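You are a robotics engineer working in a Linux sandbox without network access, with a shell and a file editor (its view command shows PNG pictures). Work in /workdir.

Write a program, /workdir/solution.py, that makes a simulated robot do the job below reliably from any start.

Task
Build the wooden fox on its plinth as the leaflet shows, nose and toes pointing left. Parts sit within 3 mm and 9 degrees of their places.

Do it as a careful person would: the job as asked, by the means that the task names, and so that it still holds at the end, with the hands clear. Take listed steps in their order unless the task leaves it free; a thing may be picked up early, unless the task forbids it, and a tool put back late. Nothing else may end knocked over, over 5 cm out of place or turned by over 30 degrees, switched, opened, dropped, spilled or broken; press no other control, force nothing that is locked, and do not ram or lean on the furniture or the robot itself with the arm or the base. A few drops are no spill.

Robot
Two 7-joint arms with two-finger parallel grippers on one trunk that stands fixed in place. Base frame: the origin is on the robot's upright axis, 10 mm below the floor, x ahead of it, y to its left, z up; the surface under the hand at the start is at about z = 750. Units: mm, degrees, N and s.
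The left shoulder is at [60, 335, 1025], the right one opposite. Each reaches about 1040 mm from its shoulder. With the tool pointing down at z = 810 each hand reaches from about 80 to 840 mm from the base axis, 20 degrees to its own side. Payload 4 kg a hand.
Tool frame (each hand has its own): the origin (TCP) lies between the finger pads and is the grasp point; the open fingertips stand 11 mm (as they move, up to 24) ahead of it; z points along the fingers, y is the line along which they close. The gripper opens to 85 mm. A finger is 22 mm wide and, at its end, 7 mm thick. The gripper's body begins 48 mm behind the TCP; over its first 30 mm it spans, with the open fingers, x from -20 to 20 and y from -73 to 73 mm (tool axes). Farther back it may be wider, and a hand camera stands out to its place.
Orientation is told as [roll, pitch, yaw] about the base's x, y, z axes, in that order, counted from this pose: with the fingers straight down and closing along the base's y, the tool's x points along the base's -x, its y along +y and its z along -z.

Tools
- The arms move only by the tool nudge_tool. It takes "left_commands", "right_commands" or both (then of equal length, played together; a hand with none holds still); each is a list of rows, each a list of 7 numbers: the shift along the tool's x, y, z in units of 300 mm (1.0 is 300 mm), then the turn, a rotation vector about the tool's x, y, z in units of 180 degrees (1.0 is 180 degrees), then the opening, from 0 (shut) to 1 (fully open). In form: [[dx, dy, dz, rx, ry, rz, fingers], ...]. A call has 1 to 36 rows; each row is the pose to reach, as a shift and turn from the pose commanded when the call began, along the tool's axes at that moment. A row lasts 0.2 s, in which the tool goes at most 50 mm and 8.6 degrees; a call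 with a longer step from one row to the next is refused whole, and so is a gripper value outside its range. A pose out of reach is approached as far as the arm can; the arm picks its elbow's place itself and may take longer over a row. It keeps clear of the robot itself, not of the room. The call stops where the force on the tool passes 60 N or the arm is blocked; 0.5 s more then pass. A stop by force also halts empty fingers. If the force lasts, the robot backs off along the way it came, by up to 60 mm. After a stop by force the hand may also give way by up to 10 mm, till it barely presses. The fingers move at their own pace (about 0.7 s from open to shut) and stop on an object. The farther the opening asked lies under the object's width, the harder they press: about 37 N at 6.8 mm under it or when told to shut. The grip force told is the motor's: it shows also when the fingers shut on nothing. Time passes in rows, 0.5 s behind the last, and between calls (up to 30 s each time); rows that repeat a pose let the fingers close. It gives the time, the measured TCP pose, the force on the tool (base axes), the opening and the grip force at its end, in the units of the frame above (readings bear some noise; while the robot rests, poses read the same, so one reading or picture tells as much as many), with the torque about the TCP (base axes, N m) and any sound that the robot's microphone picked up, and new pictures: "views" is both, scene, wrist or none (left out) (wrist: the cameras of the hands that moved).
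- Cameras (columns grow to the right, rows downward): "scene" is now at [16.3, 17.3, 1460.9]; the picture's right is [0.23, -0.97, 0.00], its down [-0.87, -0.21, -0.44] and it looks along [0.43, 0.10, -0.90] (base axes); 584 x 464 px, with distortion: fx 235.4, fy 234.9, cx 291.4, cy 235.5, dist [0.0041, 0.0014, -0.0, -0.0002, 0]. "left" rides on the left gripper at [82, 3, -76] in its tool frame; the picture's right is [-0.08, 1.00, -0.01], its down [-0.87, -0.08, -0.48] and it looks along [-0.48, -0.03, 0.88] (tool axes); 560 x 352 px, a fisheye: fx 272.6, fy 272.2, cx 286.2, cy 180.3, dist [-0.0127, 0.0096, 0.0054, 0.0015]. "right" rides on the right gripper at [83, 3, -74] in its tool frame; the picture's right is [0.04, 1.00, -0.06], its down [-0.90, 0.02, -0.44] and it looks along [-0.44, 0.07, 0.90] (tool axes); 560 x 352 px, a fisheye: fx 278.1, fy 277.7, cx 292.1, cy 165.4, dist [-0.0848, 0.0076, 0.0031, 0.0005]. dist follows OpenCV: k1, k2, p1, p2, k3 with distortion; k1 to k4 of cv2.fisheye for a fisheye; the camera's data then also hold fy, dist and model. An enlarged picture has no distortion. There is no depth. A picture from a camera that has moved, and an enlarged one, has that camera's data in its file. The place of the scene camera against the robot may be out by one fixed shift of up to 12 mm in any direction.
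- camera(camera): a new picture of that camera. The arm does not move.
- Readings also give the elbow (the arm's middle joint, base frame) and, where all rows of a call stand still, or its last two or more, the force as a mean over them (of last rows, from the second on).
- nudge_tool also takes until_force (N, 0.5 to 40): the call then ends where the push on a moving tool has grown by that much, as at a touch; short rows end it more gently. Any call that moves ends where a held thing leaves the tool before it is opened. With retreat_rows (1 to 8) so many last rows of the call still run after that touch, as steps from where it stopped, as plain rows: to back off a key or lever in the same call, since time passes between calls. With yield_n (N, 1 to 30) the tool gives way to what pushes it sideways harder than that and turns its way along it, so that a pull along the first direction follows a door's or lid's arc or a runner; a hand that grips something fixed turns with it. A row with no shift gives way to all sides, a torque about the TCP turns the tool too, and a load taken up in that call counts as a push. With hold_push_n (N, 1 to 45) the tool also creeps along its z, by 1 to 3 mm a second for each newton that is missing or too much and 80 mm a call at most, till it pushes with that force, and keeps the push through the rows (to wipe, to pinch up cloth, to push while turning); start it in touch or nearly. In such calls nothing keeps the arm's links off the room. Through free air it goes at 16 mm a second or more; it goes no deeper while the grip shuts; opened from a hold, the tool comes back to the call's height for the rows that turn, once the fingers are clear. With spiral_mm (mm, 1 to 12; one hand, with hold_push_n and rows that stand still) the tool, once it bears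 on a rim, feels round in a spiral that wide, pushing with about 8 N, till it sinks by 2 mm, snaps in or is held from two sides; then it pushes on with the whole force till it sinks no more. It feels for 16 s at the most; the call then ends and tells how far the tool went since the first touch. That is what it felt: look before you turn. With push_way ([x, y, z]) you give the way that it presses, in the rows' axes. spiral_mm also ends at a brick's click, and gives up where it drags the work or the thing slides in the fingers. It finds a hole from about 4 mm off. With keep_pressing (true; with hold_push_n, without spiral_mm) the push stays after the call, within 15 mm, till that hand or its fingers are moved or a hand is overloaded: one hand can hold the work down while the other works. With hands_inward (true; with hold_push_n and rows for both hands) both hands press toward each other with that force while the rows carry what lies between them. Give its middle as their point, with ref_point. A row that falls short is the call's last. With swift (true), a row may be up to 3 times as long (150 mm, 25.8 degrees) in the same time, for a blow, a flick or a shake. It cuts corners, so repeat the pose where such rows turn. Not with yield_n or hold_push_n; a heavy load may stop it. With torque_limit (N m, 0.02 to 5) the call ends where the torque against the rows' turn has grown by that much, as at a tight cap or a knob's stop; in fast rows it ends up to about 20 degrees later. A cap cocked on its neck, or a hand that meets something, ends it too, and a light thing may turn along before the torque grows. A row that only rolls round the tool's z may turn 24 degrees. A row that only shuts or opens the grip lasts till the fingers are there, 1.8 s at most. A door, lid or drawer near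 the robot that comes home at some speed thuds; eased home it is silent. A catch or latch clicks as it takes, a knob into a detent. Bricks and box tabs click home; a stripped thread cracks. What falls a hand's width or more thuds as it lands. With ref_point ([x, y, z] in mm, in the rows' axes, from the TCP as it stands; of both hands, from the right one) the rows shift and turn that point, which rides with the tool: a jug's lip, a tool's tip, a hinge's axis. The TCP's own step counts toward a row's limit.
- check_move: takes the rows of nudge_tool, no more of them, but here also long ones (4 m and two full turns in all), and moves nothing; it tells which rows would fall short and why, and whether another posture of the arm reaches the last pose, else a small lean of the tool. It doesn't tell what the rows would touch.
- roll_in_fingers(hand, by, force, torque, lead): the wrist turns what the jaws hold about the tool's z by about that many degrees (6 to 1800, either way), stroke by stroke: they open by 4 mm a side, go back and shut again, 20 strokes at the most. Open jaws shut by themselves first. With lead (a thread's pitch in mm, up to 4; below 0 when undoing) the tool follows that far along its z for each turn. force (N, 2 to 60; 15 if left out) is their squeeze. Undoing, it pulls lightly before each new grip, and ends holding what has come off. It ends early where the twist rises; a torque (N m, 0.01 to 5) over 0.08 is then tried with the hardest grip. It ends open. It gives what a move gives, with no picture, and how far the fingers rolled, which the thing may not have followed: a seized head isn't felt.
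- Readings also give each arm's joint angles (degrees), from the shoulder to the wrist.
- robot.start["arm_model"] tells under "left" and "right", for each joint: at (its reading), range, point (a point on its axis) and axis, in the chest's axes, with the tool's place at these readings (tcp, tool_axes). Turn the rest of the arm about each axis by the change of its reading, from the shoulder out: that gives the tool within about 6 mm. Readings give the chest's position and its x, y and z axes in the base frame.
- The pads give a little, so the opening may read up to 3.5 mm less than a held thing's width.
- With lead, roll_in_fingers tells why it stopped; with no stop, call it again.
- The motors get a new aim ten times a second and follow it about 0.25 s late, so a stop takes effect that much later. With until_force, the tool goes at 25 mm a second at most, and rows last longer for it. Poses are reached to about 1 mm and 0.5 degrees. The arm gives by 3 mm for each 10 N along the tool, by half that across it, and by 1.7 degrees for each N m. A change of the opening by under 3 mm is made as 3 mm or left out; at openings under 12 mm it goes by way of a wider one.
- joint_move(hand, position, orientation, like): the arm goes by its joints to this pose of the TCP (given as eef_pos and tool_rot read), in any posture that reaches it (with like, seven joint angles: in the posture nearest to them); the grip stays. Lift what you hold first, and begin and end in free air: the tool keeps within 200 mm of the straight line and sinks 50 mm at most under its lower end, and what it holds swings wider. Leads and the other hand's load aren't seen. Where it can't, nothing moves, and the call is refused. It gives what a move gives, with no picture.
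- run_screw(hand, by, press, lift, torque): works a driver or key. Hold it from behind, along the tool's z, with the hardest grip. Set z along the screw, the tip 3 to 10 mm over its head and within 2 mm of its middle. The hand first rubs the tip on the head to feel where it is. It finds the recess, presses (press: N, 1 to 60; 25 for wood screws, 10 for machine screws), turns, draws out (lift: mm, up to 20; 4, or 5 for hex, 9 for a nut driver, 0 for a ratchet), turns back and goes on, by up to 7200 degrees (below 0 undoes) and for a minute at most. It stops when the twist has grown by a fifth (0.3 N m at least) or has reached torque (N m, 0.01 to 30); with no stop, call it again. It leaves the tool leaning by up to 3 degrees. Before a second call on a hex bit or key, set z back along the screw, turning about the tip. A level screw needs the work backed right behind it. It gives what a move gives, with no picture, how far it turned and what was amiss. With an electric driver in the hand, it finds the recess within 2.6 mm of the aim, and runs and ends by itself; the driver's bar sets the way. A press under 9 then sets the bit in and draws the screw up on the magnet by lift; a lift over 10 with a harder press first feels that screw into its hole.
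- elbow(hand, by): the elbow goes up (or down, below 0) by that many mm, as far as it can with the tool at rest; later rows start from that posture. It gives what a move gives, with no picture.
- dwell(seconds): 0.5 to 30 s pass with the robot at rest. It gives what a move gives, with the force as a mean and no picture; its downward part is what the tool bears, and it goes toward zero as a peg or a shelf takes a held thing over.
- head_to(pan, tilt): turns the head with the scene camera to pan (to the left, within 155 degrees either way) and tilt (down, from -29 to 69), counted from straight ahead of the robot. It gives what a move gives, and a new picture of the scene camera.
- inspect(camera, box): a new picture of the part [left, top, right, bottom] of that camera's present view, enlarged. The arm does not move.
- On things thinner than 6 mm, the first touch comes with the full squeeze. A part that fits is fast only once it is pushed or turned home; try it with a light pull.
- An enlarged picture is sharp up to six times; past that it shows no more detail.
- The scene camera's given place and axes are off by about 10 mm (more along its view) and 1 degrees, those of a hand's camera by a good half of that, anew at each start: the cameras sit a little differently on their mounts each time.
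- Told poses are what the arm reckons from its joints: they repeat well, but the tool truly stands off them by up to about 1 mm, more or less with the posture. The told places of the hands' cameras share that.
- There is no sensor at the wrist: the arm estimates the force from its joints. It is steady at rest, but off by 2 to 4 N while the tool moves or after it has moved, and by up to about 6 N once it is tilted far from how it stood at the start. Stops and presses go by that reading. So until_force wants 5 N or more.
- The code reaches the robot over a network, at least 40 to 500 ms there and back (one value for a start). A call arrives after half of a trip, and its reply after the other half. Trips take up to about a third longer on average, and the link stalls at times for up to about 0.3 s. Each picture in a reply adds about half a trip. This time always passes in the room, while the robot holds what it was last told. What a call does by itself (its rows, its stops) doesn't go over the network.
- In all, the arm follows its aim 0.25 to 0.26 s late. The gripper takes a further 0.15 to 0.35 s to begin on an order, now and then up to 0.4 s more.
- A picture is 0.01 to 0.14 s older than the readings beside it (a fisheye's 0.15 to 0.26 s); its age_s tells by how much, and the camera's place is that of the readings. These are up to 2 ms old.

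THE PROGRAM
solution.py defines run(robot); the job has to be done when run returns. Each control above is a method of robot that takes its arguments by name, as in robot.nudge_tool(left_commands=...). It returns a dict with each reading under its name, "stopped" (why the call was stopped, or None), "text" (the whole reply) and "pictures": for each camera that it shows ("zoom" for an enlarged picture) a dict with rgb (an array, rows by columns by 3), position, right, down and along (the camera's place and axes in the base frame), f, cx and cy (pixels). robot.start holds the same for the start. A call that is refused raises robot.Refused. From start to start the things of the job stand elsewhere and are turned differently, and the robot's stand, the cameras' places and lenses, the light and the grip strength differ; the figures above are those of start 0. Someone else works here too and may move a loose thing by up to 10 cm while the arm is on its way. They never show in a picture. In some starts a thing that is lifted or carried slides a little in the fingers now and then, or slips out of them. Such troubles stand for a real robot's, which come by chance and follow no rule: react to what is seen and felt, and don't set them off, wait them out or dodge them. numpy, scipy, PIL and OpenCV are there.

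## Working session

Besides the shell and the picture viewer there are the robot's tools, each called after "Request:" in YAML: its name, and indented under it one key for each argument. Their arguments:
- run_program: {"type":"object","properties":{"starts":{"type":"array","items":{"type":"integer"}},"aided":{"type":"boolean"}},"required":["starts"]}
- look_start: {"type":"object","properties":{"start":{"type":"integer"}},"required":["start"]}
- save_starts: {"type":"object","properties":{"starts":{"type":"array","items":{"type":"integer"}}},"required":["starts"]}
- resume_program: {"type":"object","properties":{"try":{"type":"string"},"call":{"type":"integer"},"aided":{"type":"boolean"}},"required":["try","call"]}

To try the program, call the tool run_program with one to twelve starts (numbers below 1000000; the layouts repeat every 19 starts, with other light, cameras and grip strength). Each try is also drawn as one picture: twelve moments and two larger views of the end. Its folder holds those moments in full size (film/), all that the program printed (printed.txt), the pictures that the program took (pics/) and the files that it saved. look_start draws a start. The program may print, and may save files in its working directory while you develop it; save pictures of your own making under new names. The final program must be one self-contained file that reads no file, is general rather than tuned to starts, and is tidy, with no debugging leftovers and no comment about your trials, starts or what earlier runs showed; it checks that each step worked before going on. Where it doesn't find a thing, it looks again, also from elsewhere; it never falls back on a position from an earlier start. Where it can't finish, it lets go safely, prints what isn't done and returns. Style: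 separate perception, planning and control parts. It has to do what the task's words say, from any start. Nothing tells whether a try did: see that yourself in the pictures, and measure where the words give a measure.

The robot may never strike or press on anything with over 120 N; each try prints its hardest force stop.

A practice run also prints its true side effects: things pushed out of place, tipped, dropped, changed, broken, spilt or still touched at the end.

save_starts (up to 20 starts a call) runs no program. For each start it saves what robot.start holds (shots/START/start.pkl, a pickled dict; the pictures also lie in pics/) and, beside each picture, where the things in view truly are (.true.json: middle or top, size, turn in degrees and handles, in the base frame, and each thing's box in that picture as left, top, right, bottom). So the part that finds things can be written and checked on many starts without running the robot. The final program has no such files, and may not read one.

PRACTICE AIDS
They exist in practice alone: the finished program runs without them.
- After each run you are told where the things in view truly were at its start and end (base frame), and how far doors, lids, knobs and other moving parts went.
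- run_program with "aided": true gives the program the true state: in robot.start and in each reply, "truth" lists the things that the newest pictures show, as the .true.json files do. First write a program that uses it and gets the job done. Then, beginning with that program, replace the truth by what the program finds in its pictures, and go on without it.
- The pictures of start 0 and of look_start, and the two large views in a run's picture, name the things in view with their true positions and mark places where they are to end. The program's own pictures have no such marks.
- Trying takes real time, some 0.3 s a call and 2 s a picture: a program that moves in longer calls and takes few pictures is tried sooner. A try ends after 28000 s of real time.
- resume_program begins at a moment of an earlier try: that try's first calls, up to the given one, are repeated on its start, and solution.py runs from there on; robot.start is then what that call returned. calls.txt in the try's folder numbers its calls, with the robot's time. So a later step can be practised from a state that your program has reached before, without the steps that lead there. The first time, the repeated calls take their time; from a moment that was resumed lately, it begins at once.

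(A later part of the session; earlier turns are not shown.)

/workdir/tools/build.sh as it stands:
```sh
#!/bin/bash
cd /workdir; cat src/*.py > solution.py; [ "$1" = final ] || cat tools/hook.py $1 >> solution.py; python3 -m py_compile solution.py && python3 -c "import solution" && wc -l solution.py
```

Request:
save_starts:
  starts: [600020,600021,600022,600023,600024,600025,600026,600027,600028,600029,600030,600031,600032,600033,600034,600035,600036,600037,600038,600042]

```text
shots/600020: start.pkl, pics/000_scene.true.json, pics/000_right.true.json, pics/000_left.true.json
shots/600021: start.pkl, pics/000_scene.true.json, pics/000_right.true.json, pics/000_left.true.json
shots/600022: start.pkl, pics/000_scene.true.json, pics/000_right.true.json, pics/000_left.true.json
shots/600023: start.pkl, pics/000_scene.true.json, pics/000_right.true.json, pics/000_left.true.json
shots/600024: start.pkl, pics/000_scene.true.json, pics/000_right.true.json, pics/000_left.true.json
shots/600025: start.pkl, pics/000_scene.true.json, pics/000_right.true.json, pics/000_left.true.json
shots/600026: start.pkl, pics/000_scene.true.json, pics/000_right.true.json, pics/000_left.true.json
shots/600027: start.pkl, pics/000_scene.true.json, pics/000_right.true.json, pics/000_left.true.json
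shots/600028: start.pkl, pics/000_scene.true.json, pics/000_right.true.json, pics/000_left.true.json
shots/600029: start.pkl, pics/000_scene.true.json, pics/000_right.true.json, pics/000_left.true.json
shots/600030: start.pkl, pics/000_scene.true.json, pics/000_right.true.json, pics/000_left.true.json
shots/600031: start.pkl, pics/000_scene.true.json, pics/000_right.true.json, pics/000_left.true.json
shots/600032: start.pkl, pics/000_scene.true.json, pics/000_right.true.json, pics/000_left.true.json
shots/600033: start.pkl, pics/000_scene.true.json, pics/000_right.true.json, pics/000_left.true.json
shots/600034: start.pkl, pics/000_scene.true.json, pics/000_right.true.json, pics/000_left.true.json
shots/600035: start.pkl, pics/000_scene.true.json, pics/000_right.true.json, pics/000_left.true.json
shots/600036: start.pkl, pics/000_scene.true.json, pics/000_right.true.json, pics/000_left.true.json
shots/600037: start.pkl, pics/000_scene.true.json, pics/000_right.true.json, pics/000_left.true.json
shots/600038: start.pkl, pics/000_scene.true.json, pics/000_right.true.json, pics/000_left.true.json
shots/600042: start.pkl, pics/000_scene.true.json, pics/000_right.true.json, pics/000_left.true.json
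```

```bash
cd /workdir && python3 - <<'E'
import pickle,glob,numpy as np
for f in sorted(glob.glob('shots/6000*/start.pkl'),key=lambda s:int(s.split('/')[1])):
    s=pickle.load(open(f,'rb')); n=int(f.split('/')[1])
    print(n,n%19,*[' '.join(map(str,np.round(s[k]).astype(int)))+' |' for k in ('left_joint angles','left_eef_pos','right_joint angles','right_eef_pos')])
E
```

```text
600000 18 0 21 -40 86 14 78 140 | 440 135 1042 | -37 38 -80 90 38 83 135 | 474 -266 1019 |
600001 0 -5 29 -41 76 19 81 146 | 515 174 1038 | -46 37 -87 92 37 87 138 | 452 -302 1042 |
600002 1 -10 29 -44 81 20 78 146 | 508 192 1021 | -20 34 -61 82 30 81 139 | 502 -208 1022 |
600003 2 -1 16 -34 84 9 83 147 | 430 162 1083 | -41 33 -79 86 32 88 142 | 464 -283 1063 |
600004 3 -29 42 -74 82 40 86 137 | 522 251 1013 | 10 21 -28 80 10 81 141 | 447 -110 1061 |
600005 4 -3 32 -40 78 21 77 142 | 520 156 1006 | -7 33 -45 81 23 75 141 | 516 -170 993 |
600006 5 34 17 -11 86 3 76 134 | 374 40 1044 | 45 21 80 90 -21 86 -145 | 440 -399 1082 |
600007 6 16 21 -22 75 8 85 143 | 449 97 1082 | 37 34 65 88 -31 78 -149 | 523 -346 994 |
600008 7 23 23 -17 70 7 88 141 | 454 71 1094 | 45 26 76 90 -25 84 -147 | 466 -370 1059 |
600009 8 -15 28 -48 82 21 78 146 | 501 211 1026 | -18 31 -52 88 25 73 143 | 497 -220 990 |
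600010 9 -20 23 -46 85 17 78 154 | 483 250 1044 | -19 19 -55 89 16 81 142 | 422 -183 1066 |
600011 10 37 44 0 37 0 99 144 | 542 -30 1068 | 9 26 46 82 -18 81 -142 | 494 -492 1040 |
600012 11 14 36 -26 66 15 82 142 | 537 80 1017 | 37 28 73 83 -26 88 -145 | 489 -393 1073 |
600013 12 -3 19 -39 88 12 78 143 | 434 152 1049 | -24 17 -59 90 15 82 144 | 414 -200 1076 |
600014 13 -6 29 -41 77 19 80 146 | 512 180 1035 | -34 34 -71 90 33 79 139 | 478 -258 1010 |
600015 14 0 20 -39 84 12 81 141 | 438 139 1063 | -24 31 -62 82 27 83 143 | 492 -229 1047 |
600016 15 -37 32 -75 86 31 86 142 | 471 270 1055 | -15 32 -56 76 26 85 141 | 509 -191 1053 |
600017 16 -9 11 -36 88 7 84 154 | 412 204 1094 | 9 21 -30 79 10 83 141 | 446 -110 1070 |
600018 17 25 26 42 86 -18 74 -162 | 524 344 1005 | 8 36 -32 72 18 77 141 | 533 -103 992 |
600019 18 4 23 -38 84 14 78 138 | 445 116 1040 | -53 29 -85 88 29 89 148 | 436 -324 1087 |
600020 0 23 24 -17 68 7 89 141 | 455 66 1098 | 39 26 65 91 -24 79 -151 | 484 -364 1026 |
600021 1 2 32 -36 74 19 80 143 | 525 138 1019 | -25 31 -65 79 28 87 142 | 492 -231 1066 |
600022 2 0 18 -35 83 10 82 144 | 435 149 1075 | -36 29 -72 82 28 89 145 | 471 -271 1082 |
600023 3 58 21 79 90 -21 86 -159 | 446 310 1082 | 0 33 -38 77 20 77 142 | 524 -145 1001 |
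600024 4 -12 26 -42 80 17 81 150 | 501 210 1046 | -23 17 -58 90 14 81 144 | 414 -198 1073 |
600025 5 26 20 -24 86 8 76 129 | 375 31 1033 | 27 30 65 89 -28 79 -140 | 496 -430 1013 |
600026 6 -3 32 -40 77 20 78 143 | 520 154 1013 | -38 38 -82 89 38 86 135 | 472 -271 1032 |
600027 7 16 20 -21 72 7 89 143 | 448 103 1104 | -39 40 -80 82 40 89 142 | 505 -306 1040 |
600028 8 -13 31 -50 80 23 80 143 | 507 194 1026 | -35 29 -71 81 27 89 146 | 473 -267 1084 |
600029 9 -31 36 -78 81 36 90 136 | 487 242 1062 | -38 39 -81 92 39 83 134 | 472 -270 1013 |
600030 10 51 24 3 78 -1 78 132 | 375 -33 1035 | 4 28 43 76 -19 83 -142 | 509 -512 1047 |
600031 11 21 23 -19 70 7 88 141 | 454 74 1092 | -45 22 -65 92 20 79 157 | 442 -316 1050 |
600032 12 -16 28 -47 87 21 74 147 | 497 221 1004 | -12 30 -45 84 21 76 145 | 505 -201 1007 |
600033 13 4 34 -37 70 20 82 141 | 530 120 1026 | -35 30 -74 81 29 90 143 | 474 -265 1084 |
600034 14 -10 32 -48 78 24 80 142 | 514 178 1024 | -6 17 -40 88 11 79 145 | 428 -167 1058 |
600035 15 -39 32 -76 89 31 84 142 | 466 279 1043 | -8 28 -41 79 18 80 147 | 508 -191 1034 |
600036 16 -34 26 -60 92 23 76 151 | 465 281 1023 | 8 34 -32 70 18 80 142 | 533 -107 1011 |
600037 17 -23 31 -56 90 26 74 143 | 490 236 996 | -10 31 -50 76 24 83 142 | 512 -181 1042 |
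600038 18 16 21 -22 79 8 81 143 | 448 101 1062 | 27 34 56 78 -28 83 -152 | 553 -370 1022 |
600042 3 -13 19 -32 83 10 81 161 | 478 258 1068 | 21 22 -17 74 6 85 143 | 451 -86 1078 |
```

```bash
cd /workdir && tools/build.sh final && grep -c "dev hook" solution.py; awk 'length>120' solution.py | wc -l; md5sum solution.py
```

```text
2035 solution.py
0
0
dac4737145e82510372734679d0b27df  solution.py
```

Request:
run_program:
  starts: [810000,810001,810002,810003,810004,810005,810006,810007,810008,810009,810010,810011]

```text
start 810000: the program ran to its end; ended at 1827 s after 982 calls; force stops 0; side effects: none; picture: runs/029_start810000/film.png
truly, at the start (base frame, mm): black paw middle [314.0, -90.0, 764.0], turned -86.0 degrees; black paw middle [292.0, 483.0, 746.0], turned 180.0 degrees; black paw middle [246.0, -170.0, 764.0], turned 8.0 degrees; black paw middle [266.0, -242.0, 764.0], turned 126.0 degrees; foreleg block middle [300.0, 427.0, 766.0], turned -120.0 degrees; foreleg block middle [309.0, 495.0, 757.0], turned 2.0 degrees; thigh block middle [510.0, -233.0, 766.0], turned 112.0 degrees; thigh block middle [284.0, 125.0, 766.0], turned 15.0 degrees; chest block middle [362.0, 319.0, 764.0], turned 51.0 degrees; haunch block middle [306.0, -168.0, 764.0], turned 75.0 degrees; back block middle [498.0, 311.0, 757.0], turned -41.0 degrees; neck block middle [234.0, 335.0, 764.0], turned 135.0 degrees; fox head middle [537.0, 190.0, 766.0], turned -6.0 degrees; fox ear middle [189.0, 168.0, 744.0], turned 95.0 degrees; fox ear middle [446.0, -246.0, 764.0], turned 153.0 degrees; tail block middle [455.0, -111.0, 772.0], turned 32.0 degrees
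truly, at the end (base frame, mm): black paw middle [454.0, 133.0, 784.0], turned -90.0 degrees; black paw middle [355.0, -71.0, 755.0], turned 100.0 degrees; black paw middle [417.0, 134.0, 784.0], turned -90.0 degrees; black paw middle [454.0, 51.0, 784.0], turned -90.0 degrees; foreleg block middle [300.0, 427.0, 766.0], turned -120.0 degrees; foreleg block middle [304.0, 3.0, 766.0], turned -140.0 degrees; thigh block middle [510.0, -233.0, 766.0], turned 112.0 degrees; thigh block middle [284.0, 125.0, 766.0], turned 15.0 degrees; chest block middle [362.0, 319.0, 764.0], turned 51.0 degrees; haunch block middle [306.0, -168.0, 764.0], turned 75.0 degrees; back block middle [498.0, 311.0, 757.0], turned -41.0 degrees; neck block middle [234.0, 335.0, 764.0], turned 135.0 degrees; fox head middle [537.0, 190.0, 766.0], turned -6.0 degrees; fox ear middle [189.0, 168.0, 744.0], turned 95.0 degrees; fox ear middle [446.0, -246.0, 764.0], turned 153.0 degrees; tail block middle [455.0, -111.0, 772.0], turned 32.0 degrees
paw: no way was found to take the paw
Not done: paw, foreleg, foreleg, thigh, thigh, haunch, chest, back, neck, head, ear, ear, tail, tip.

start 810001: the program ran to its end; ended at 895 s after 490 calls; force stops 0; side effects: none; picture: runs/029_start810001/film.png
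truly, at the start (base frame, mm): black paw middle [429.0, 351.0, 755.0], turned 87.0 degrees; black paw middle [471.0, 82.0, 755.0], turned -45.0 degrees; black paw middle [480.0, -397.0, 755.0], turned -126.0 degrees; black paw middle [458.0, -92.0, 755.0], turned 159.0 degrees; foreleg block middle [433.0, -17.0, 757.0], turned -52.0 degrees; foreleg block middle [520.0, 375.0, 757.0], turned -124.0 degrees; thigh block middle [675.0, -334.0, 757.0], turned -61.0 degrees; thigh block middle [468.0, -29.0, 757.0], turned -92.0 degrees; chest block middle [503.0, 291.0, 755.0], turned 45.0 degrees; haunch block middle [737.0, 129.0, 755.0], turned -14.0 degrees; back block middle [716.0, -35.0, 749.0], turned 129.0 degrees; neck block middle [615.0, -193.0, 755.0], turned -33.0 degrees; fox head middle [570.0, -314.0, 757.0], turned 158.0 degrees; fox ear middle [628.0, 363.0, 755.0], turned -25.0 degrees; fox ear middle [442.0, -276.0, 755.0], turned -65.0 degrees; tail block middle [452.0, 201.0, 763.0], turned -118.0 degrees
truly, at the end (base frame, mm): black paw middle [591.0, -53.0, 774.0], turned -93.0 degrees; black paw middle [595.0, 23.0, 774.0], turned -93.0 degrees; black paw middle [625.0, -55.0, 774.0], turned -93.0 degrees; black paw middle [630.0, 21.0, 774.0], turned -94.0 degrees; foreleg block middle [630.0, 17.0, 799.0], turned -93.0 degrees; foreleg block middle [595.0, 19.0, 799.0], turned -93.0 degrees; thigh block middle [591.0, -56.0, 799.0], turned -94.0 degrees; thigh block middle [625.0, -58.0, 799.0], turned -94.0 degrees; chest block middle [612.0, 12.0, 824.0], turned -93.0 degrees; haunch block middle [609.0, -53.0, 824.0], turned -94.0 degrees; back block middle [611.0, -22.0, 841.0], turned -93.0 degrees; neck block middle [614.0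, 30.0, 847.0], turned -93.0 degrees; fox head middle [615.0, 45.0, 872.0], turned -94.0 degrees; fox ear middle [626.0, 31.0, 897.0], turned 86.0 degrees; fox ear middle [601.0, 33.0, 897.0], turned 87.0 degrees; tail block middle [607.0, -74.0, 854.0], turned -93.0 degrees
The fox is built.

start 810002: the program ran to its end; ended at 955 s after 591 calls; force stops 0; side effects: none; picture: runs/029_start810002/film.png
truly, at the start (base frame, mm): black paw middle [522.0, -115.0, 767.0], turned -42.0 degrees; black paw middle [577.0, 123.0, 767.0], turned -8.0 degrees; black paw middle [518.0, -233.0, 767.0], turned 9.0 degrees; black paw middle [414.0, -57.0, 767.0], turned 18.0 degrees; foreleg block middle [414.0, 113.0, 769.0], turned 132.0 degrees; foreleg block middle [413.0, 373.0, 769.0], turned 92.0 degrees; thigh block middle [631.0, -282.0, 769.0], turned -31.0 degrees; thigh block middle [518.0, 146.0, 769.0], turned -35.0 degrees; chest block middle [544.0, 343.0, 767.0], turned -63.0 degrees; haunch block middle [640.0, 362.0, 767.0], turned -166.0 degrees; back block middle [730.0, 188.0, 760.0], turned -116.0 degrees; neck block middle [613.0, 429.0, 758.0], turned 5.0 degrees; fox head middle [509.0, -304.0, 769.0], turned 112.0 degrees; fox ear middle [453.0, 319.0, 767.0], turned 177.0 degrees; fox ear middle [437.0, -324.0, 767.0], turned -75.0 degrees; tail block middle [572.0, -177.0, 774.0], turned -145.0 degrees
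truly, at the end (base frame, mm): black paw middle [610.0, 56.0, 786.0], turned -94.0 degrees; black paw middle [570.0, -18.0, 786.0], turned -94.0 degrees; black paw middle [575.0, 58.0, 786.0], turned -94.0 degrees; black paw middle [604.0, -21.0, 786.0], turned -94.0 degrees; foreleg block middle [575.0, 54.0, 811.0], turned 86.0 degrees; foreleg block middle [610.0, 51.0, 811.0], turned 86.0 degrees; thigh block middle [570.0, -20.0, 811.0], turned -94.0 degrees; thigh block middle [604.0, -23.0, 811.0], turned -94.0 degrees; chest block middle [592.0, 46.0, 835.0], turned -95.0 degrees; haunch block middle [588.0, -18.0, 835.0], turned -94.0 degrees; back block middle [590.0, 12.0, 852.0], turned -94.0 degrees; neck block middle [594.0, 64.0, 858.0], turned -95.0 degrees; fox head middle [595.0, 79.0, 883.0], turned -94.0 degrees; fox ear middle [607.0, 66.0, 908.0], turned -94.0 degrees; fox ear middle [582.0, 67.0, 908.0], turned 86.0 degrees; tail block middle [586.0, -39.0, 866.0], turned -94.0 degrees
The fox is built.

start 810003: the program ran to its end; ended at 1038 s after 608 calls; force stops 0; side effects: none; picture: runs/029_start810003/film.png
truly, at the start (base frame, mm): black paw middle [417.0, 238.0, 770.0], turned 56.0 degrees; black paw middle [581.0, 428.0, 770.0], turned -109.0 degrees; black paw middle [422.0, -272.0, 770.0], turned -24.0 degrees; black paw middle [437.0, -95.0, 770.0], turned -120.0 degrees; foreleg block middle [630.0, 479.0, 764.0], turned -15.0 degrees; foreleg block middle [572.0, 187.0, 772.0], turned 107.0 degrees; thigh block middle [478.0, -296.0, 772.0], turned -140.0 degrees; thigh block middle [556.0, -133.0, 772.0], turned 75.0 degrees; chest block middle [497.0, 171.0, 770.0], turned 122.0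 degrees; haunch block middle [608.0, -305.0, 770.0], turned -94.0 degrees; back block middle [635.0, 237.0, 763.0], turned 104.0 degrees; neck block middle [515.0, 426.0, 770.0], turned 28.0 degrees; fox head middle [741.0, 298.0, 772.0], turned 172.0 degrees; fox ear middle [514.0, 237.0, 770.0], turned 5.0 degrees; fox ear middle [527.0, -192.0, 770.0], turned 110.0 degrees; tail block middle [629.0, -126.0, 779.0], turned -86.0 degrees
truly, at the end (base frame, mm): black paw middle [631.0, 25.0, 791.0], turned -92.0 degrees; black paw middle [596.0, 112.0, 791.0], turned -92.0 degrees; black paw middle [593.0, 27.0, 791.0], turned -92.0 degrees; black paw middle [634.0, 110.0, 791.0], turned -92.0 degrees; foreleg block middle [634.0, 105.0, 819.0], turned 88.0 degrees; foreleg block middle [596.0, 106.0, 819.0], turned -92.0 degrees; thigh block middle [631.0, 23.0, 819.0], turned -92.0 degrees; thigh block middle [593.0, 24.0, 819.0], turned -92.0 degrees; chest block middle [615.0, 99.0, 846.0], turned -92.0 degrees; haunch block middle [612.0, 27.0, 846.0], turned -92.0 degrees; back block middle [614.0, 61.0, 865.0], turned 87.0 degrees; neck block middle [616.0, 118.0, 872.0], turned -92.0 degrees; fox head middle [617.0, 135.0, 900.0], turned -92.0 degrees; fox ear middle [630.0, 120.0, 927.0], turned -92.0 degrees; fox ear middle [602.0, 121.0, 927.0], turned -93.0 degrees; tail block middle [611.0, 4.0, 880.0], turned -93.0 degrees
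The fox is built.

start 810004: the program ran to its end; ended at 909 s after 611 calls; force stops 0; side effects: none; picture: runs/029_start810004/film.png
truly, at the start (base frame, mm): black paw middle [444.0, 225.0, 760.0], turned 91.0 degrees; black paw middle [381.0, 45.0, 760.0], turned -94.0 degrees; black paw middle [362.0, 239.0, 760.0], turned 97.0 degrees; black paw middle [414.0, -51.0, 760.0], turned -142.0 degrees; foreleg block middle [425.0, 503.0, 745.0], turned -151.0 degrees; foreleg block middle [560.0, -95.0, 762.0], turned 6.0 degrees; thigh block middle [441.0, -200.0, 762.0], turned 17.0 degrees; thigh block middle [526.0, 212.0, 762.0], turned 98.0 degrees; chest block middle [658.0, 269.0, 760.0], turned -160.0 degrees; haunch block middle [482.0, 379.0, 760.0], turned 106.0 degrees; back block middle [667.0, 17.0, 754.0], turned -31.0 degrees; neck block middle [368.0, 471.0, 760.0], turned 98.0 degrees; fox head middle [682.0, -146.0, 762.0], turned -60.0 degrees; fox ear middle [423.0, 312.0, 760.0], turned 123.0 degrees; fox ear middle [577.0, -263.0, 760.0], turned -173.0 degrees; tail block middle [604.0, -106.0, 768.0], turned 26.0 degrees
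truly, at the end (base frame, mm): black paw middle [588.0, 54.0, 779.0], turned -84.0 degrees; black paw middle [581.0, 128.0, 779.0], turned -84.0 degrees; black paw middle [548.0, 125.0, 779.0], turned -84.0 degrees; black paw middle [555.0, 51.0, 779.0], turned -84.0 degrees; foreleg block middle [548.0, 120.0, 803.0], turned 96.0 degrees; foreleg block middle [581.0, 123.0, 803.0], turned -84.0 degrees; thigh block middle [556.0, 49.0, 803.0], turned -84.0 degrees; thigh block middle [589.0, 52.0, 803.0], turned -84.0 degrees; chest block middle [566.0, 116.0, 826.0], turned -84.0 degrees; haunch block middle [572.0, 53.0, 826.0], turned -84.0 degrees; back block middle [569.0, 83.0, 843.0], turned -84.0 degrees; neck block middle [564.0, 133.0, 849.0], turned -84.0 degrees; fox head middle [563.0, 148.0, 873.0], turned -84.0 degrees; fox ear middle [576.0, 136.0, 897.0], turned -84.0 degrees; fox ear middle [552.0, 134.0, 897.0], turned 96.0 degrees; tail block middle [574.0, 33.0, 856.0], turned -84.0 degrees
The fox is built.

start 810005: the program ran to its end; ended at 2777 s after 1482 calls; force stops 0; side effects: none; picture: runs/029_start810005/film.png
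truly, at the start (base frame, mm): black paw middle [412.0, 258.0, 765.0], turned -51.0 degrees; black paw middle [493.0, 290.0, 765.0], turned 63.0 degrees; black paw middle [361.0, -243.0, 765.0], turned 60.0 degrees; black paw middle [377.0, -26.0, 765.0], turned -156.0 degrees; foreleg block middle [418.0, 339.0, 767.0], turned -25.0 degrees; foreleg block middle [425.0, 217.0, 767.0], turned 148.0 degrees; thigh block middle [603.0, -279.0, 767.0], turned 49.0 degrees; thigh block middle [397.0, 75.0, 767.0], turned -95.0 degrees; chest block middle [488.0, -138.0, 765.0], turned -152.0 degrees; haunch block middle [614.0, 240.0, 765.0], turned 10.0 degrees; back block middle [628.0, 453.0, 758.0], turned 116.0 degrees; neck block middle [398.0, 478.0, 762.0], turned -136.0 degrees; fox head middle [716.0, 271.0, 767.0], turned 168.0 degrees; fox ear middle [627.0, 310.0, 765.0], turned -22.0 degrees; fox ear middle [564.0, -178.0, 765.0], turned -78.0 degrees; tail block middle [589.0, -108.0, 773.0], turned 99.0 degrees
truly, at the end (base frame, mm): black paw middle [601.0, 132.0, 786.0], turned -96.0 degrees; black paw middle [554.0, 50.0, 786.0], turned -96.0 degrees; black paw middle [563.0, 136.0, 786.0], turned -96.0 degrees; black paw middle [593.0, 46.0, 786.0], turned -96.0 degrees; foreleg block middle [563.0, 130.0, 814.0], turned 84.0 degrees; foreleg block middle [601.0, 126.0, 814.0], turned -96.0 degrees; thigh block middle [592.0, 43.0, 814.0], turned -96.0 degrees; thigh block middle [554.0, 47.0, 814.0], turned -96.0 degrees; chest block middle [581.0, 121.0, 842.0], turned -96.0 degrees; haunch block middle [574.0, 49.0, 842.0], turned -96.0 degrees; back block middle [577.0, 83.0, 861.0], turned -96.0 degrees; neck block middle [584.0,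 141.0, 868.0], turned -96.0 degrees; fox head middle [586.0, 158.0, 896.0], turned -96.0 degrees; fox ear middle [598.0, 142.0, 924.0], turned 85.0 degrees; fox ear middle [570.0, 145.0, 924.0], turned 84.0 degrees; tail block middle [572.0, 26.0, 877.0], turned -96.0 degrees
neck: no neck is to be seen
neck: no neck is to be seen
neck: no neck is to be seen
neck: no neck is to be seen
neck: no neck is to be seen
neck: no neck is to be seen
neck: no neck is to be seen
neck: no neck is to be seen
neck: no neck is to be seen
neck: no neck is to be seen
neck: no neck is to be seen
The fox is built.

start 810006: the program ran to its end; ended at 820 s after 527 calls; force stops 0; side effects: none; picture: runs/029_start810006/film.png
truly, at the start (base frame, mm): black paw middle [264.0, 127.0, 763.0], turned -82.0 degrees; black paw middle [371.0, 250.0, 763.0], turned -175.0 degrees; black paw middle [438.0, -292.0, 763.0], turned -105.0 degrees; black paw middle [319.0, -27.0, 763.0], turned 71.0 degrees; foreleg block middle [263.0, 376.0, 765.0], turned -35.0 degrees; foreleg block middle [346.0, 471.0, 765.0], turned 71.0 degrees; thigh block middle [459.0, -213.0, 765.0], turned 160.0 degrees; thigh block middle [332.0, -284.0, 765.0], turned 177.0 degrees; chest block middle [479.0, 474.0, 763.0], turned 0.0 degrees; haunch block middle [305.0, 197.0, 763.0], turned -128.0 degrees; back block middle [522.0, 269.0, 757.0], turned -55.0 degrees; neck block middle [463.0, -75.0, 763.0], turned -47.0 degrees; fox head middle [548.0, -212.0, 765.0], turned -104.0 degrees; fox ear middle [381.0, 346.0, 763.0], turned 91.0 degrees; fox ear middle [353.0, -231.0, 763.0], turned -117.0 degrees; tail block middle [318.0, 396.0, 771.0], turned 165.0 degrees
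truly, at the end (base frame, mm): black paw middle [463.0, 146.0, 782.0], turned -88.0 degrees; black paw middle [432.0, 70.0, 782.0], turned -88.0 degrees; black paw middle [466.0, 71.0, 782.0], turned -88.0 degrees; black paw middle [430.0, 145.0, 782.0], turned -88.0 degrees; foreleg block middle [430.0, 140.0, 806.0], turned 92.0 degrees; foreleg block middle [464.0, 141.0, 806.0], turned 92.0 degrees; thigh block middle [466.0, 69.0, 806.0], turned -88.0 degrees; thigh block middle [432.0, 67.0, 806.0], turned -88.0 degrees; chest block middle [447.0, 135.0, 831.0], turned -88.0 degrees; haunch block middle [449.0, 71.0, 831.0], turned -88.0 degrees; back block middle [448.0, 101.0, 847.0], turned 92.0 degrees; neck block middle [447.0, 152.0, 853.0], turned -88.0 degrees; fox head middle [447.0, 167.0, 877.0], turned -88.0 degrees; fox ear middle [435.0, 154.0, 902.0], turned -88.0 degrees; fox ear middle [459.0, 155.0, 902.0], turned 93.0 degrees; tail block middle [450.0, 50.0, 861.0], turned -88.0 degrees
The fox is built.

start 810007: the program ran to its end; ended at 1205 s after 682 calls; force stops 0; side effects: none; picture: runs/029_start810007/film.png
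truly, at the start (base frame, mm): black paw middle [408.0, 287.0, 755.0], turned 155.0 degrees; black paw middle [424.0, 2.0, 755.0], turned -105.0 degrees; black paw middle [428.0, 83.0, 755.0], turned 171.0 degrees; black paw middle [487.0, -463.0, 737.0], turned -89.0 degrees; foreleg block middle [579.0, 310.0, 757.0], turned -118.0 degrees; foreleg block middle [404.0, 223.0, 757.0], turned 147.0 degrees; thigh block middle [496.0, -366.0, 757.0], turned 172.0 degrees; thigh block middle [468.0, -55.0, 757.0], turned 62.0 degrees; chest block middle [532.0, 171.0, 755.0], turned 163.0 degrees; haunch block middle [676.0, 336.0, 755.0], turned 30.0 degrees; back block middle [676.0, 245.0, 749.0], turned 40.0 degrees; neck block middle [568.0, 389.0, 746.0], turned 45.0 degrees; fox head middle [581.0, -306.0, 757.0], turned -138.0 degrees; fox ear middle [383.0, 177.0, 746.0], turned 90.0 degrees; fox ear middle [638.0, -391.0, 755.0], turned 142.0 degrees; tail block middle [657.0, -226.0, 763.0], turned -178.0 degrees
truly, at the end (base frame, mm): black paw middle [599.0, 19.0, 776.0], turned -84.0 degrees; black paw middle [636.0, 23.0, 776.0], turned -85.0 degrees; black paw middle [643.0, -58.0, 776.0], turned -85.0 degrees; black paw middle [607.0, -62.0, 776.0], turned -84.0 degrees; foreleg block middle [600.0, 14.0, 802.0], turned 95.0 degrees; foreleg block middle [637.0, 17.0, 802.0], turned 95.0 degrees; thigh block middle [607.0, -65.0, 802.0], turned -84.0 degrees; thigh block middle [644.0, -61.0, 802.0], turned -85.0 degrees; chest block middle [619.0, 9.0, 828.0], turned -85.0 degrees; haunch block middle [626.0, -59.0, 828.0], turned -84.0 degrees; back block middle [622.0, -27.0, 846.0], turned -84.0 degrees; neck block middle [618.0, 28.0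, 853.0], turned -85.0 degrees; fox head middle [616.0, 44.0, 879.0], turned -84.0 degrees; fox ear middle [631.0, 32.0, 906.0], turned 96.0 degrees; fox ear middle [605.0, 30.0, 906.0], turned -84.0 degrees; tail block middle [628.0, -81.0, 861.0], turned -84.0 degrees
paw: the left arm did not get through: stopped in row 3 (left hand): the held thing left the tool; the commanded pose is now the measured one
haunch: the haunch is not where it was seen
The fox is built.

start 810008: the program ran to its end; ended at 997 s after 540 calls; force stops 0; side effects: none; picture: runs/029_start810008/film.png
truly, at the start (base frame, mm): black paw middle [346.0, -57.0, 773.0], turned 174.0 degrees; black paw middle [355.0, 143.0, 773.0], turned 83.0 degrees; black paw middle [468.0, -150.0, 773.0], turned -28.0 degrees; black paw middle [322.0, -102.0, 773.0], turned 135.0 degrees; foreleg block middle [385.0, 366.0, 775.0], turned 68.0 degrees; foreleg block middle [334.0, 295.0, 775.0], turned -75.0 degrees; thigh block middle [566.0, -254.0, 775.0], turned -23.0 degrees; thigh block middle [320.0, 36.0, 775.0], turned 94.0 degrees; chest block middle [507.0, 398.0, 773.0], turned -150.0 degrees; haunch block middle [627.0, 67.0, 773.0], turned -56.0 degrees; back block middle [597.0, 313.0, 767.0], turned -125.0 degrees; neck block middle [542.0, -209.0, 773.0], turned -120.0 degrees; fox head middle [427.0, -297.0, 775.0], turned 155.0 degrees; fox ear middle [512.0, 276.0, 773.0], turned 79.0 degrees; fox ear middle [469.0, -348.0, 773.0], turned 110.0 degrees; tail block middle [411.0, 104.0, 780.0], turned -78.0 degrees
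truly, at the end (base frame, mm): black paw middle [498.0, 49.0, 791.0], turned -91.0 degrees; black paw middle [497.0, -25.0, 791.0], turned -91.0 degrees; black paw middle [531.0, 48.0, 791.0], turned -91.0 degrees; black paw middle [530.0, -26.0, 791.0], turned -91.0 degrees; foreleg block middle [498.0, 44.0, 815.0], turned 89.0 degrees; foreleg block middle [532.0, 43.0, 815.0], turned -91.0 degrees; thigh block middle [530.0, -28.0, 815.0], turned -91.0 degrees; thigh block middle [497.0, -28.0, 815.0], turned -91.0 degrees; chest block middle [515.0, 38.0, 839.0], turned -91.0 degrees; haunch block middle [514.0, -25.0, 839.0], turned -91.0 degrees; back block middle [514.0, 5.0, 855.0], turned -91.0 degrees; neck block middle [516.0, 55.0, 861.0], turned -91.0 degrees; fox head middle [516.0, 70.0, 886.0], turned -91.0 degrees; fox ear middle [504.0, 57.0, 910.0], turned -91.0 degrees; fox ear middle [528.0, 57.0, 910.0], turned -91.0 degrees; tail block middle [514.0, -45.0, 869.0], turned -91.0 degrees
chest: the left arm did not get through: stopped in row 12 (left hand): the held thing left the tool; the commanded pose is now the measured one
The fox is built.

start 810009: the program ran to its end; ended at 832 s after 548 calls; force stops 0; side effects: none; picture: runs/029_start810009/film.png
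truly, at the start (base frame, mm): black paw middle [600.0, -28.0, 765.0], turned -52.0 degrees; black paw middle [663.0, 293.0, 765.0], turned -131.0 degrees; black paw middle [475.0, 180.0, 765.0], turned -162.0 degrees; black paw middle [490.0, 18.0, 765.0], turned 136.0 degrees; foreleg block middle [615.0, 383.0, 767.0], turned 27.0 degrees; foreleg block middle [441.0, 255.0, 767.0], turned -119.0 degrees; thigh block middle [669.0, -231.0, 767.0], turned -117.0 degrees; thigh block middle [466.0, -323.0, 758.0], turned -61.0 degrees; chest block middle [500.0, 493.0, 761.0], turned -84.0 degrees; haunch block middle [557.0, -188.0, 765.0], turned 90.0 degrees; back block middle [754.0, 341.0, 759.0], turned 123.0 degrees; neck block middle [644.0, 235.0, 765.0], turned 105.0 degrees; fox head middle [744.0, 234.0, 767.0], turned -35.0 degrees; fox ear middle [680.0, 335.0, 765.0], turned 74.0 degrees; fox ear middle [772.0, -221.0, 765.0], turned 49.0 degrees; tail block middle [691.0, -107.0, 772.0], turned -99.0 degrees
truly, at the end (base frame, mm): black paw middle [680.0, 71.0, 783.0], turned -88.0 degrees; black paw middle [677.0, 146.0, 783.0], turned -88.0 degrees; black paw middle [646.0, 70.0, 783.0], turned -88.0 degrees; black paw middle [643.0, 144.0, 783.0], turned -88.0 degrees; foreleg block middle [677.0, 141.0, 807.0], turned 92.0 degrees; foreleg block middle [644.0, 140.0, 807.0], turned -88.0 degrees; thigh block middle [680.0, 69.0, 807.0], turned -88.0 degrees; thigh block middle [647.0, 67.0, 807.0], turned -87.0 degrees; chest block middle [661.0, 134.0, 831.0], turned -88.0 degrees; haunch block middle [663.0, 71.0, 831.0], turned -87.0 degrees; back block middle [662.0, 101.0, 848.0], turned 92.0 degrees; neck block middle [660.0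, 152.0, 854.0], turned -88.0 degrees; fox head middle [660.0, 166.0, 878.0], turned -88.0 degrees; fox ear middle [672.0, 154.0, 902.0], turned -88.0 degrees; fox ear middle [649.0, 153.0, 902.0], turned 93.0 degrees; tail block middle [664.0, 51.0, 861.0], turned -88.0 degrees
tip: the tail has tipped
The fox is built.

start 810010: the program ran to its end; ended at 804 s after 551 calls; force stops 0; side effects: none; picture: runs/029_start810010/film.png
truly, at the start (base frame, mm): black paw middle [483.0, 142.0, 757.0], turned -128.0 degrees; black paw middle [362.0, 391.0, 757.0], turned 3.0 degrees; black paw middle [329.0, -50.0, 757.0], turned -169.0 degrees; black paw middle [464.0, -222.0, 757.0], turned -35.0 degrees; foreleg block middle [390.0, 168.0, 759.0], turned -36.0 degrees; foreleg block middle [512.0, -135.0, 759.0], turned 83.0 degrees; thigh block middle [514.0, -225.0, 759.0], turned -1.0 degrees; thigh block middle [468.0, -128.0, 759.0], turned -50.0 degrees; chest block middle [350.0, 87.0, 757.0], turned 75.0 degrees; haunch block middle [566.0, 376.0, 757.0], turned -107.0 degrees; back block middle [536.0, 233.0, 750.0], turned 55.0 degrees; neck block middle [311.0, 363.0, 757.0], turned 1.0 degrees; fox head middle [635.0, -302.0, 759.0], turned -125.0 degrees; fox ear middle [408.0, 312.0, 757.0], turned 154.0 degrees; fox ear middle [438.0, -266.0, 757.0], turned -164.0 degrees; tail block middle [560.0, -188.0, 766.0], turned -37.0 degrees
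truly, at the end (base frame, mm): black paw middle [538.0, 70.0, 778.0], turned -85.0 degrees; black paw middle [507.0, -18.0, 778.0], turned -85.0 degrees; black paw middle [500.0, 67.0, 778.0], turned -85.0 degrees; black paw middle [545.0, -15.0, 778.0], turned -85.0 degrees; foreleg block middle [539.0, 65.0, 806.0], turned 95.0 degrees; foreleg block middle [501.0, 61.0, 806.0], turned -85.0 degrees; thigh block middle [508.0, -20.0, 806.0], turned -85.0 degrees; thigh block middle [546.0, -17.0, 806.0], turned -85.0 degrees; chest block middle [521.0, 57.0, 833.0], turned -85.0 degrees; haunch block middle [527.0, -15.0, 833.0], turned -85.0 degrees; back block middle [524.0, 19.0, 852.0], turned -85.0 degrees; neck block middle [519.0, 76.0, 859.0], turned -85.0 degrees; fox head middle [518.0, 93.0, 886.0], turned -85.0 degrees; fox ear middle [506.0, 78.0, 914.0], turned 95.0 degrees; fox ear middle [533.0, 80.0, 914.0], turned 95.0 degrees; tail block middle [529.0, -38.0, 867.0], turned -85.0 degrees
The fox is built.

start 810011: the program ran to its end; ended at 871 s after 539 calls; force stops 0; side effects: none; picture: runs/029_start810011/film.png
truly, at the start (base frame, mm): black paw middle [462.0, 354.0, 765.0], turned -37.0 degrees; black paw middle [339.0, 95.0, 765.0], turned 47.0 degrees; black paw middle [420.0, 159.0, 765.0], turned -71.0 degrees; black paw middle [531.0, -114.0, 765.0], turned -29.0 degrees; foreleg block middle [399.0, 266.0, 767.0], turned 132.0 degrees; foreleg block middle [343.0, 145.0, 767.0], turned 40.0 degrees; thigh block middle [527.0, -326.0, 767.0], turned -111.0 degrees; thigh block middle [377.0, -121.0, 767.0], turned 169.0 degrees; chest block middle [418.0, -374.0, 765.0], turned -43.0 degrees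; haunch block middle [326.0, 323.0, 765.0], turned -57.0 degrees; back block middle [668.0, 51.0, 758.0], turned 129.0 degrees; neck block middle [352.0, 239.0, 765.0], turned -158.0 degrees; fox head middle [573.0, 413.0, 767.0], turned -118.0 degrees; fox ear middle [503.0, 143.0, 765.0], turned 32.0 degrees; fox ear middle [600.0, -317.0, 765.0], turned -102.0 degrees; tail block middle [567.0, -189.0, 773.0], turned -112.0 degrees
truly, at the end (base frame, mm): black paw middle [568.0, 58.0, 785.0], turned -85.0 degrees; black paw middle [575.0, -23.0, 785.0], turned -85.0 degrees; black paw middle [532.0, 55.0, 785.0], turned -85.0 degrees; black paw middle [539.0, -26.0, 785.0], turned -85.0 degrees; foreleg block middle [532.0, 51.0, 811.0], turned 95.0 degrees; foreleg block middle [569.0, 53.0, 811.0], turned 95.0 degrees; thigh block middle [575.0, -25.0, 811.0], turned -85.0 degrees; thigh block middle [539.0, -29.0, 811.0], turned -85.0 degrees; chest block middle [551.0, 45.0, 838.0], turned -85.0 degrees; haunch block middle [557.0, -24.0, 838.0], turned -85.0 degrees; back block middle [554.0, 9.0, 855.0], turned -85.0 degrees; neck block middle [550.0, 64.0, 862.0], turned -85.0 degrees; fox head middle [549.0, 80.0, 888.0], turned -85.0 degrees; fox ear middle [537.0, 65.0, 915.0], turned -85.0 degrees; fox ear middle [563.0, 68.0, 915.0], turned 95.0 degrees; tail block middle [559.0, -45.0, 870.0], turned -85.0 degrees
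The fox is built.
```

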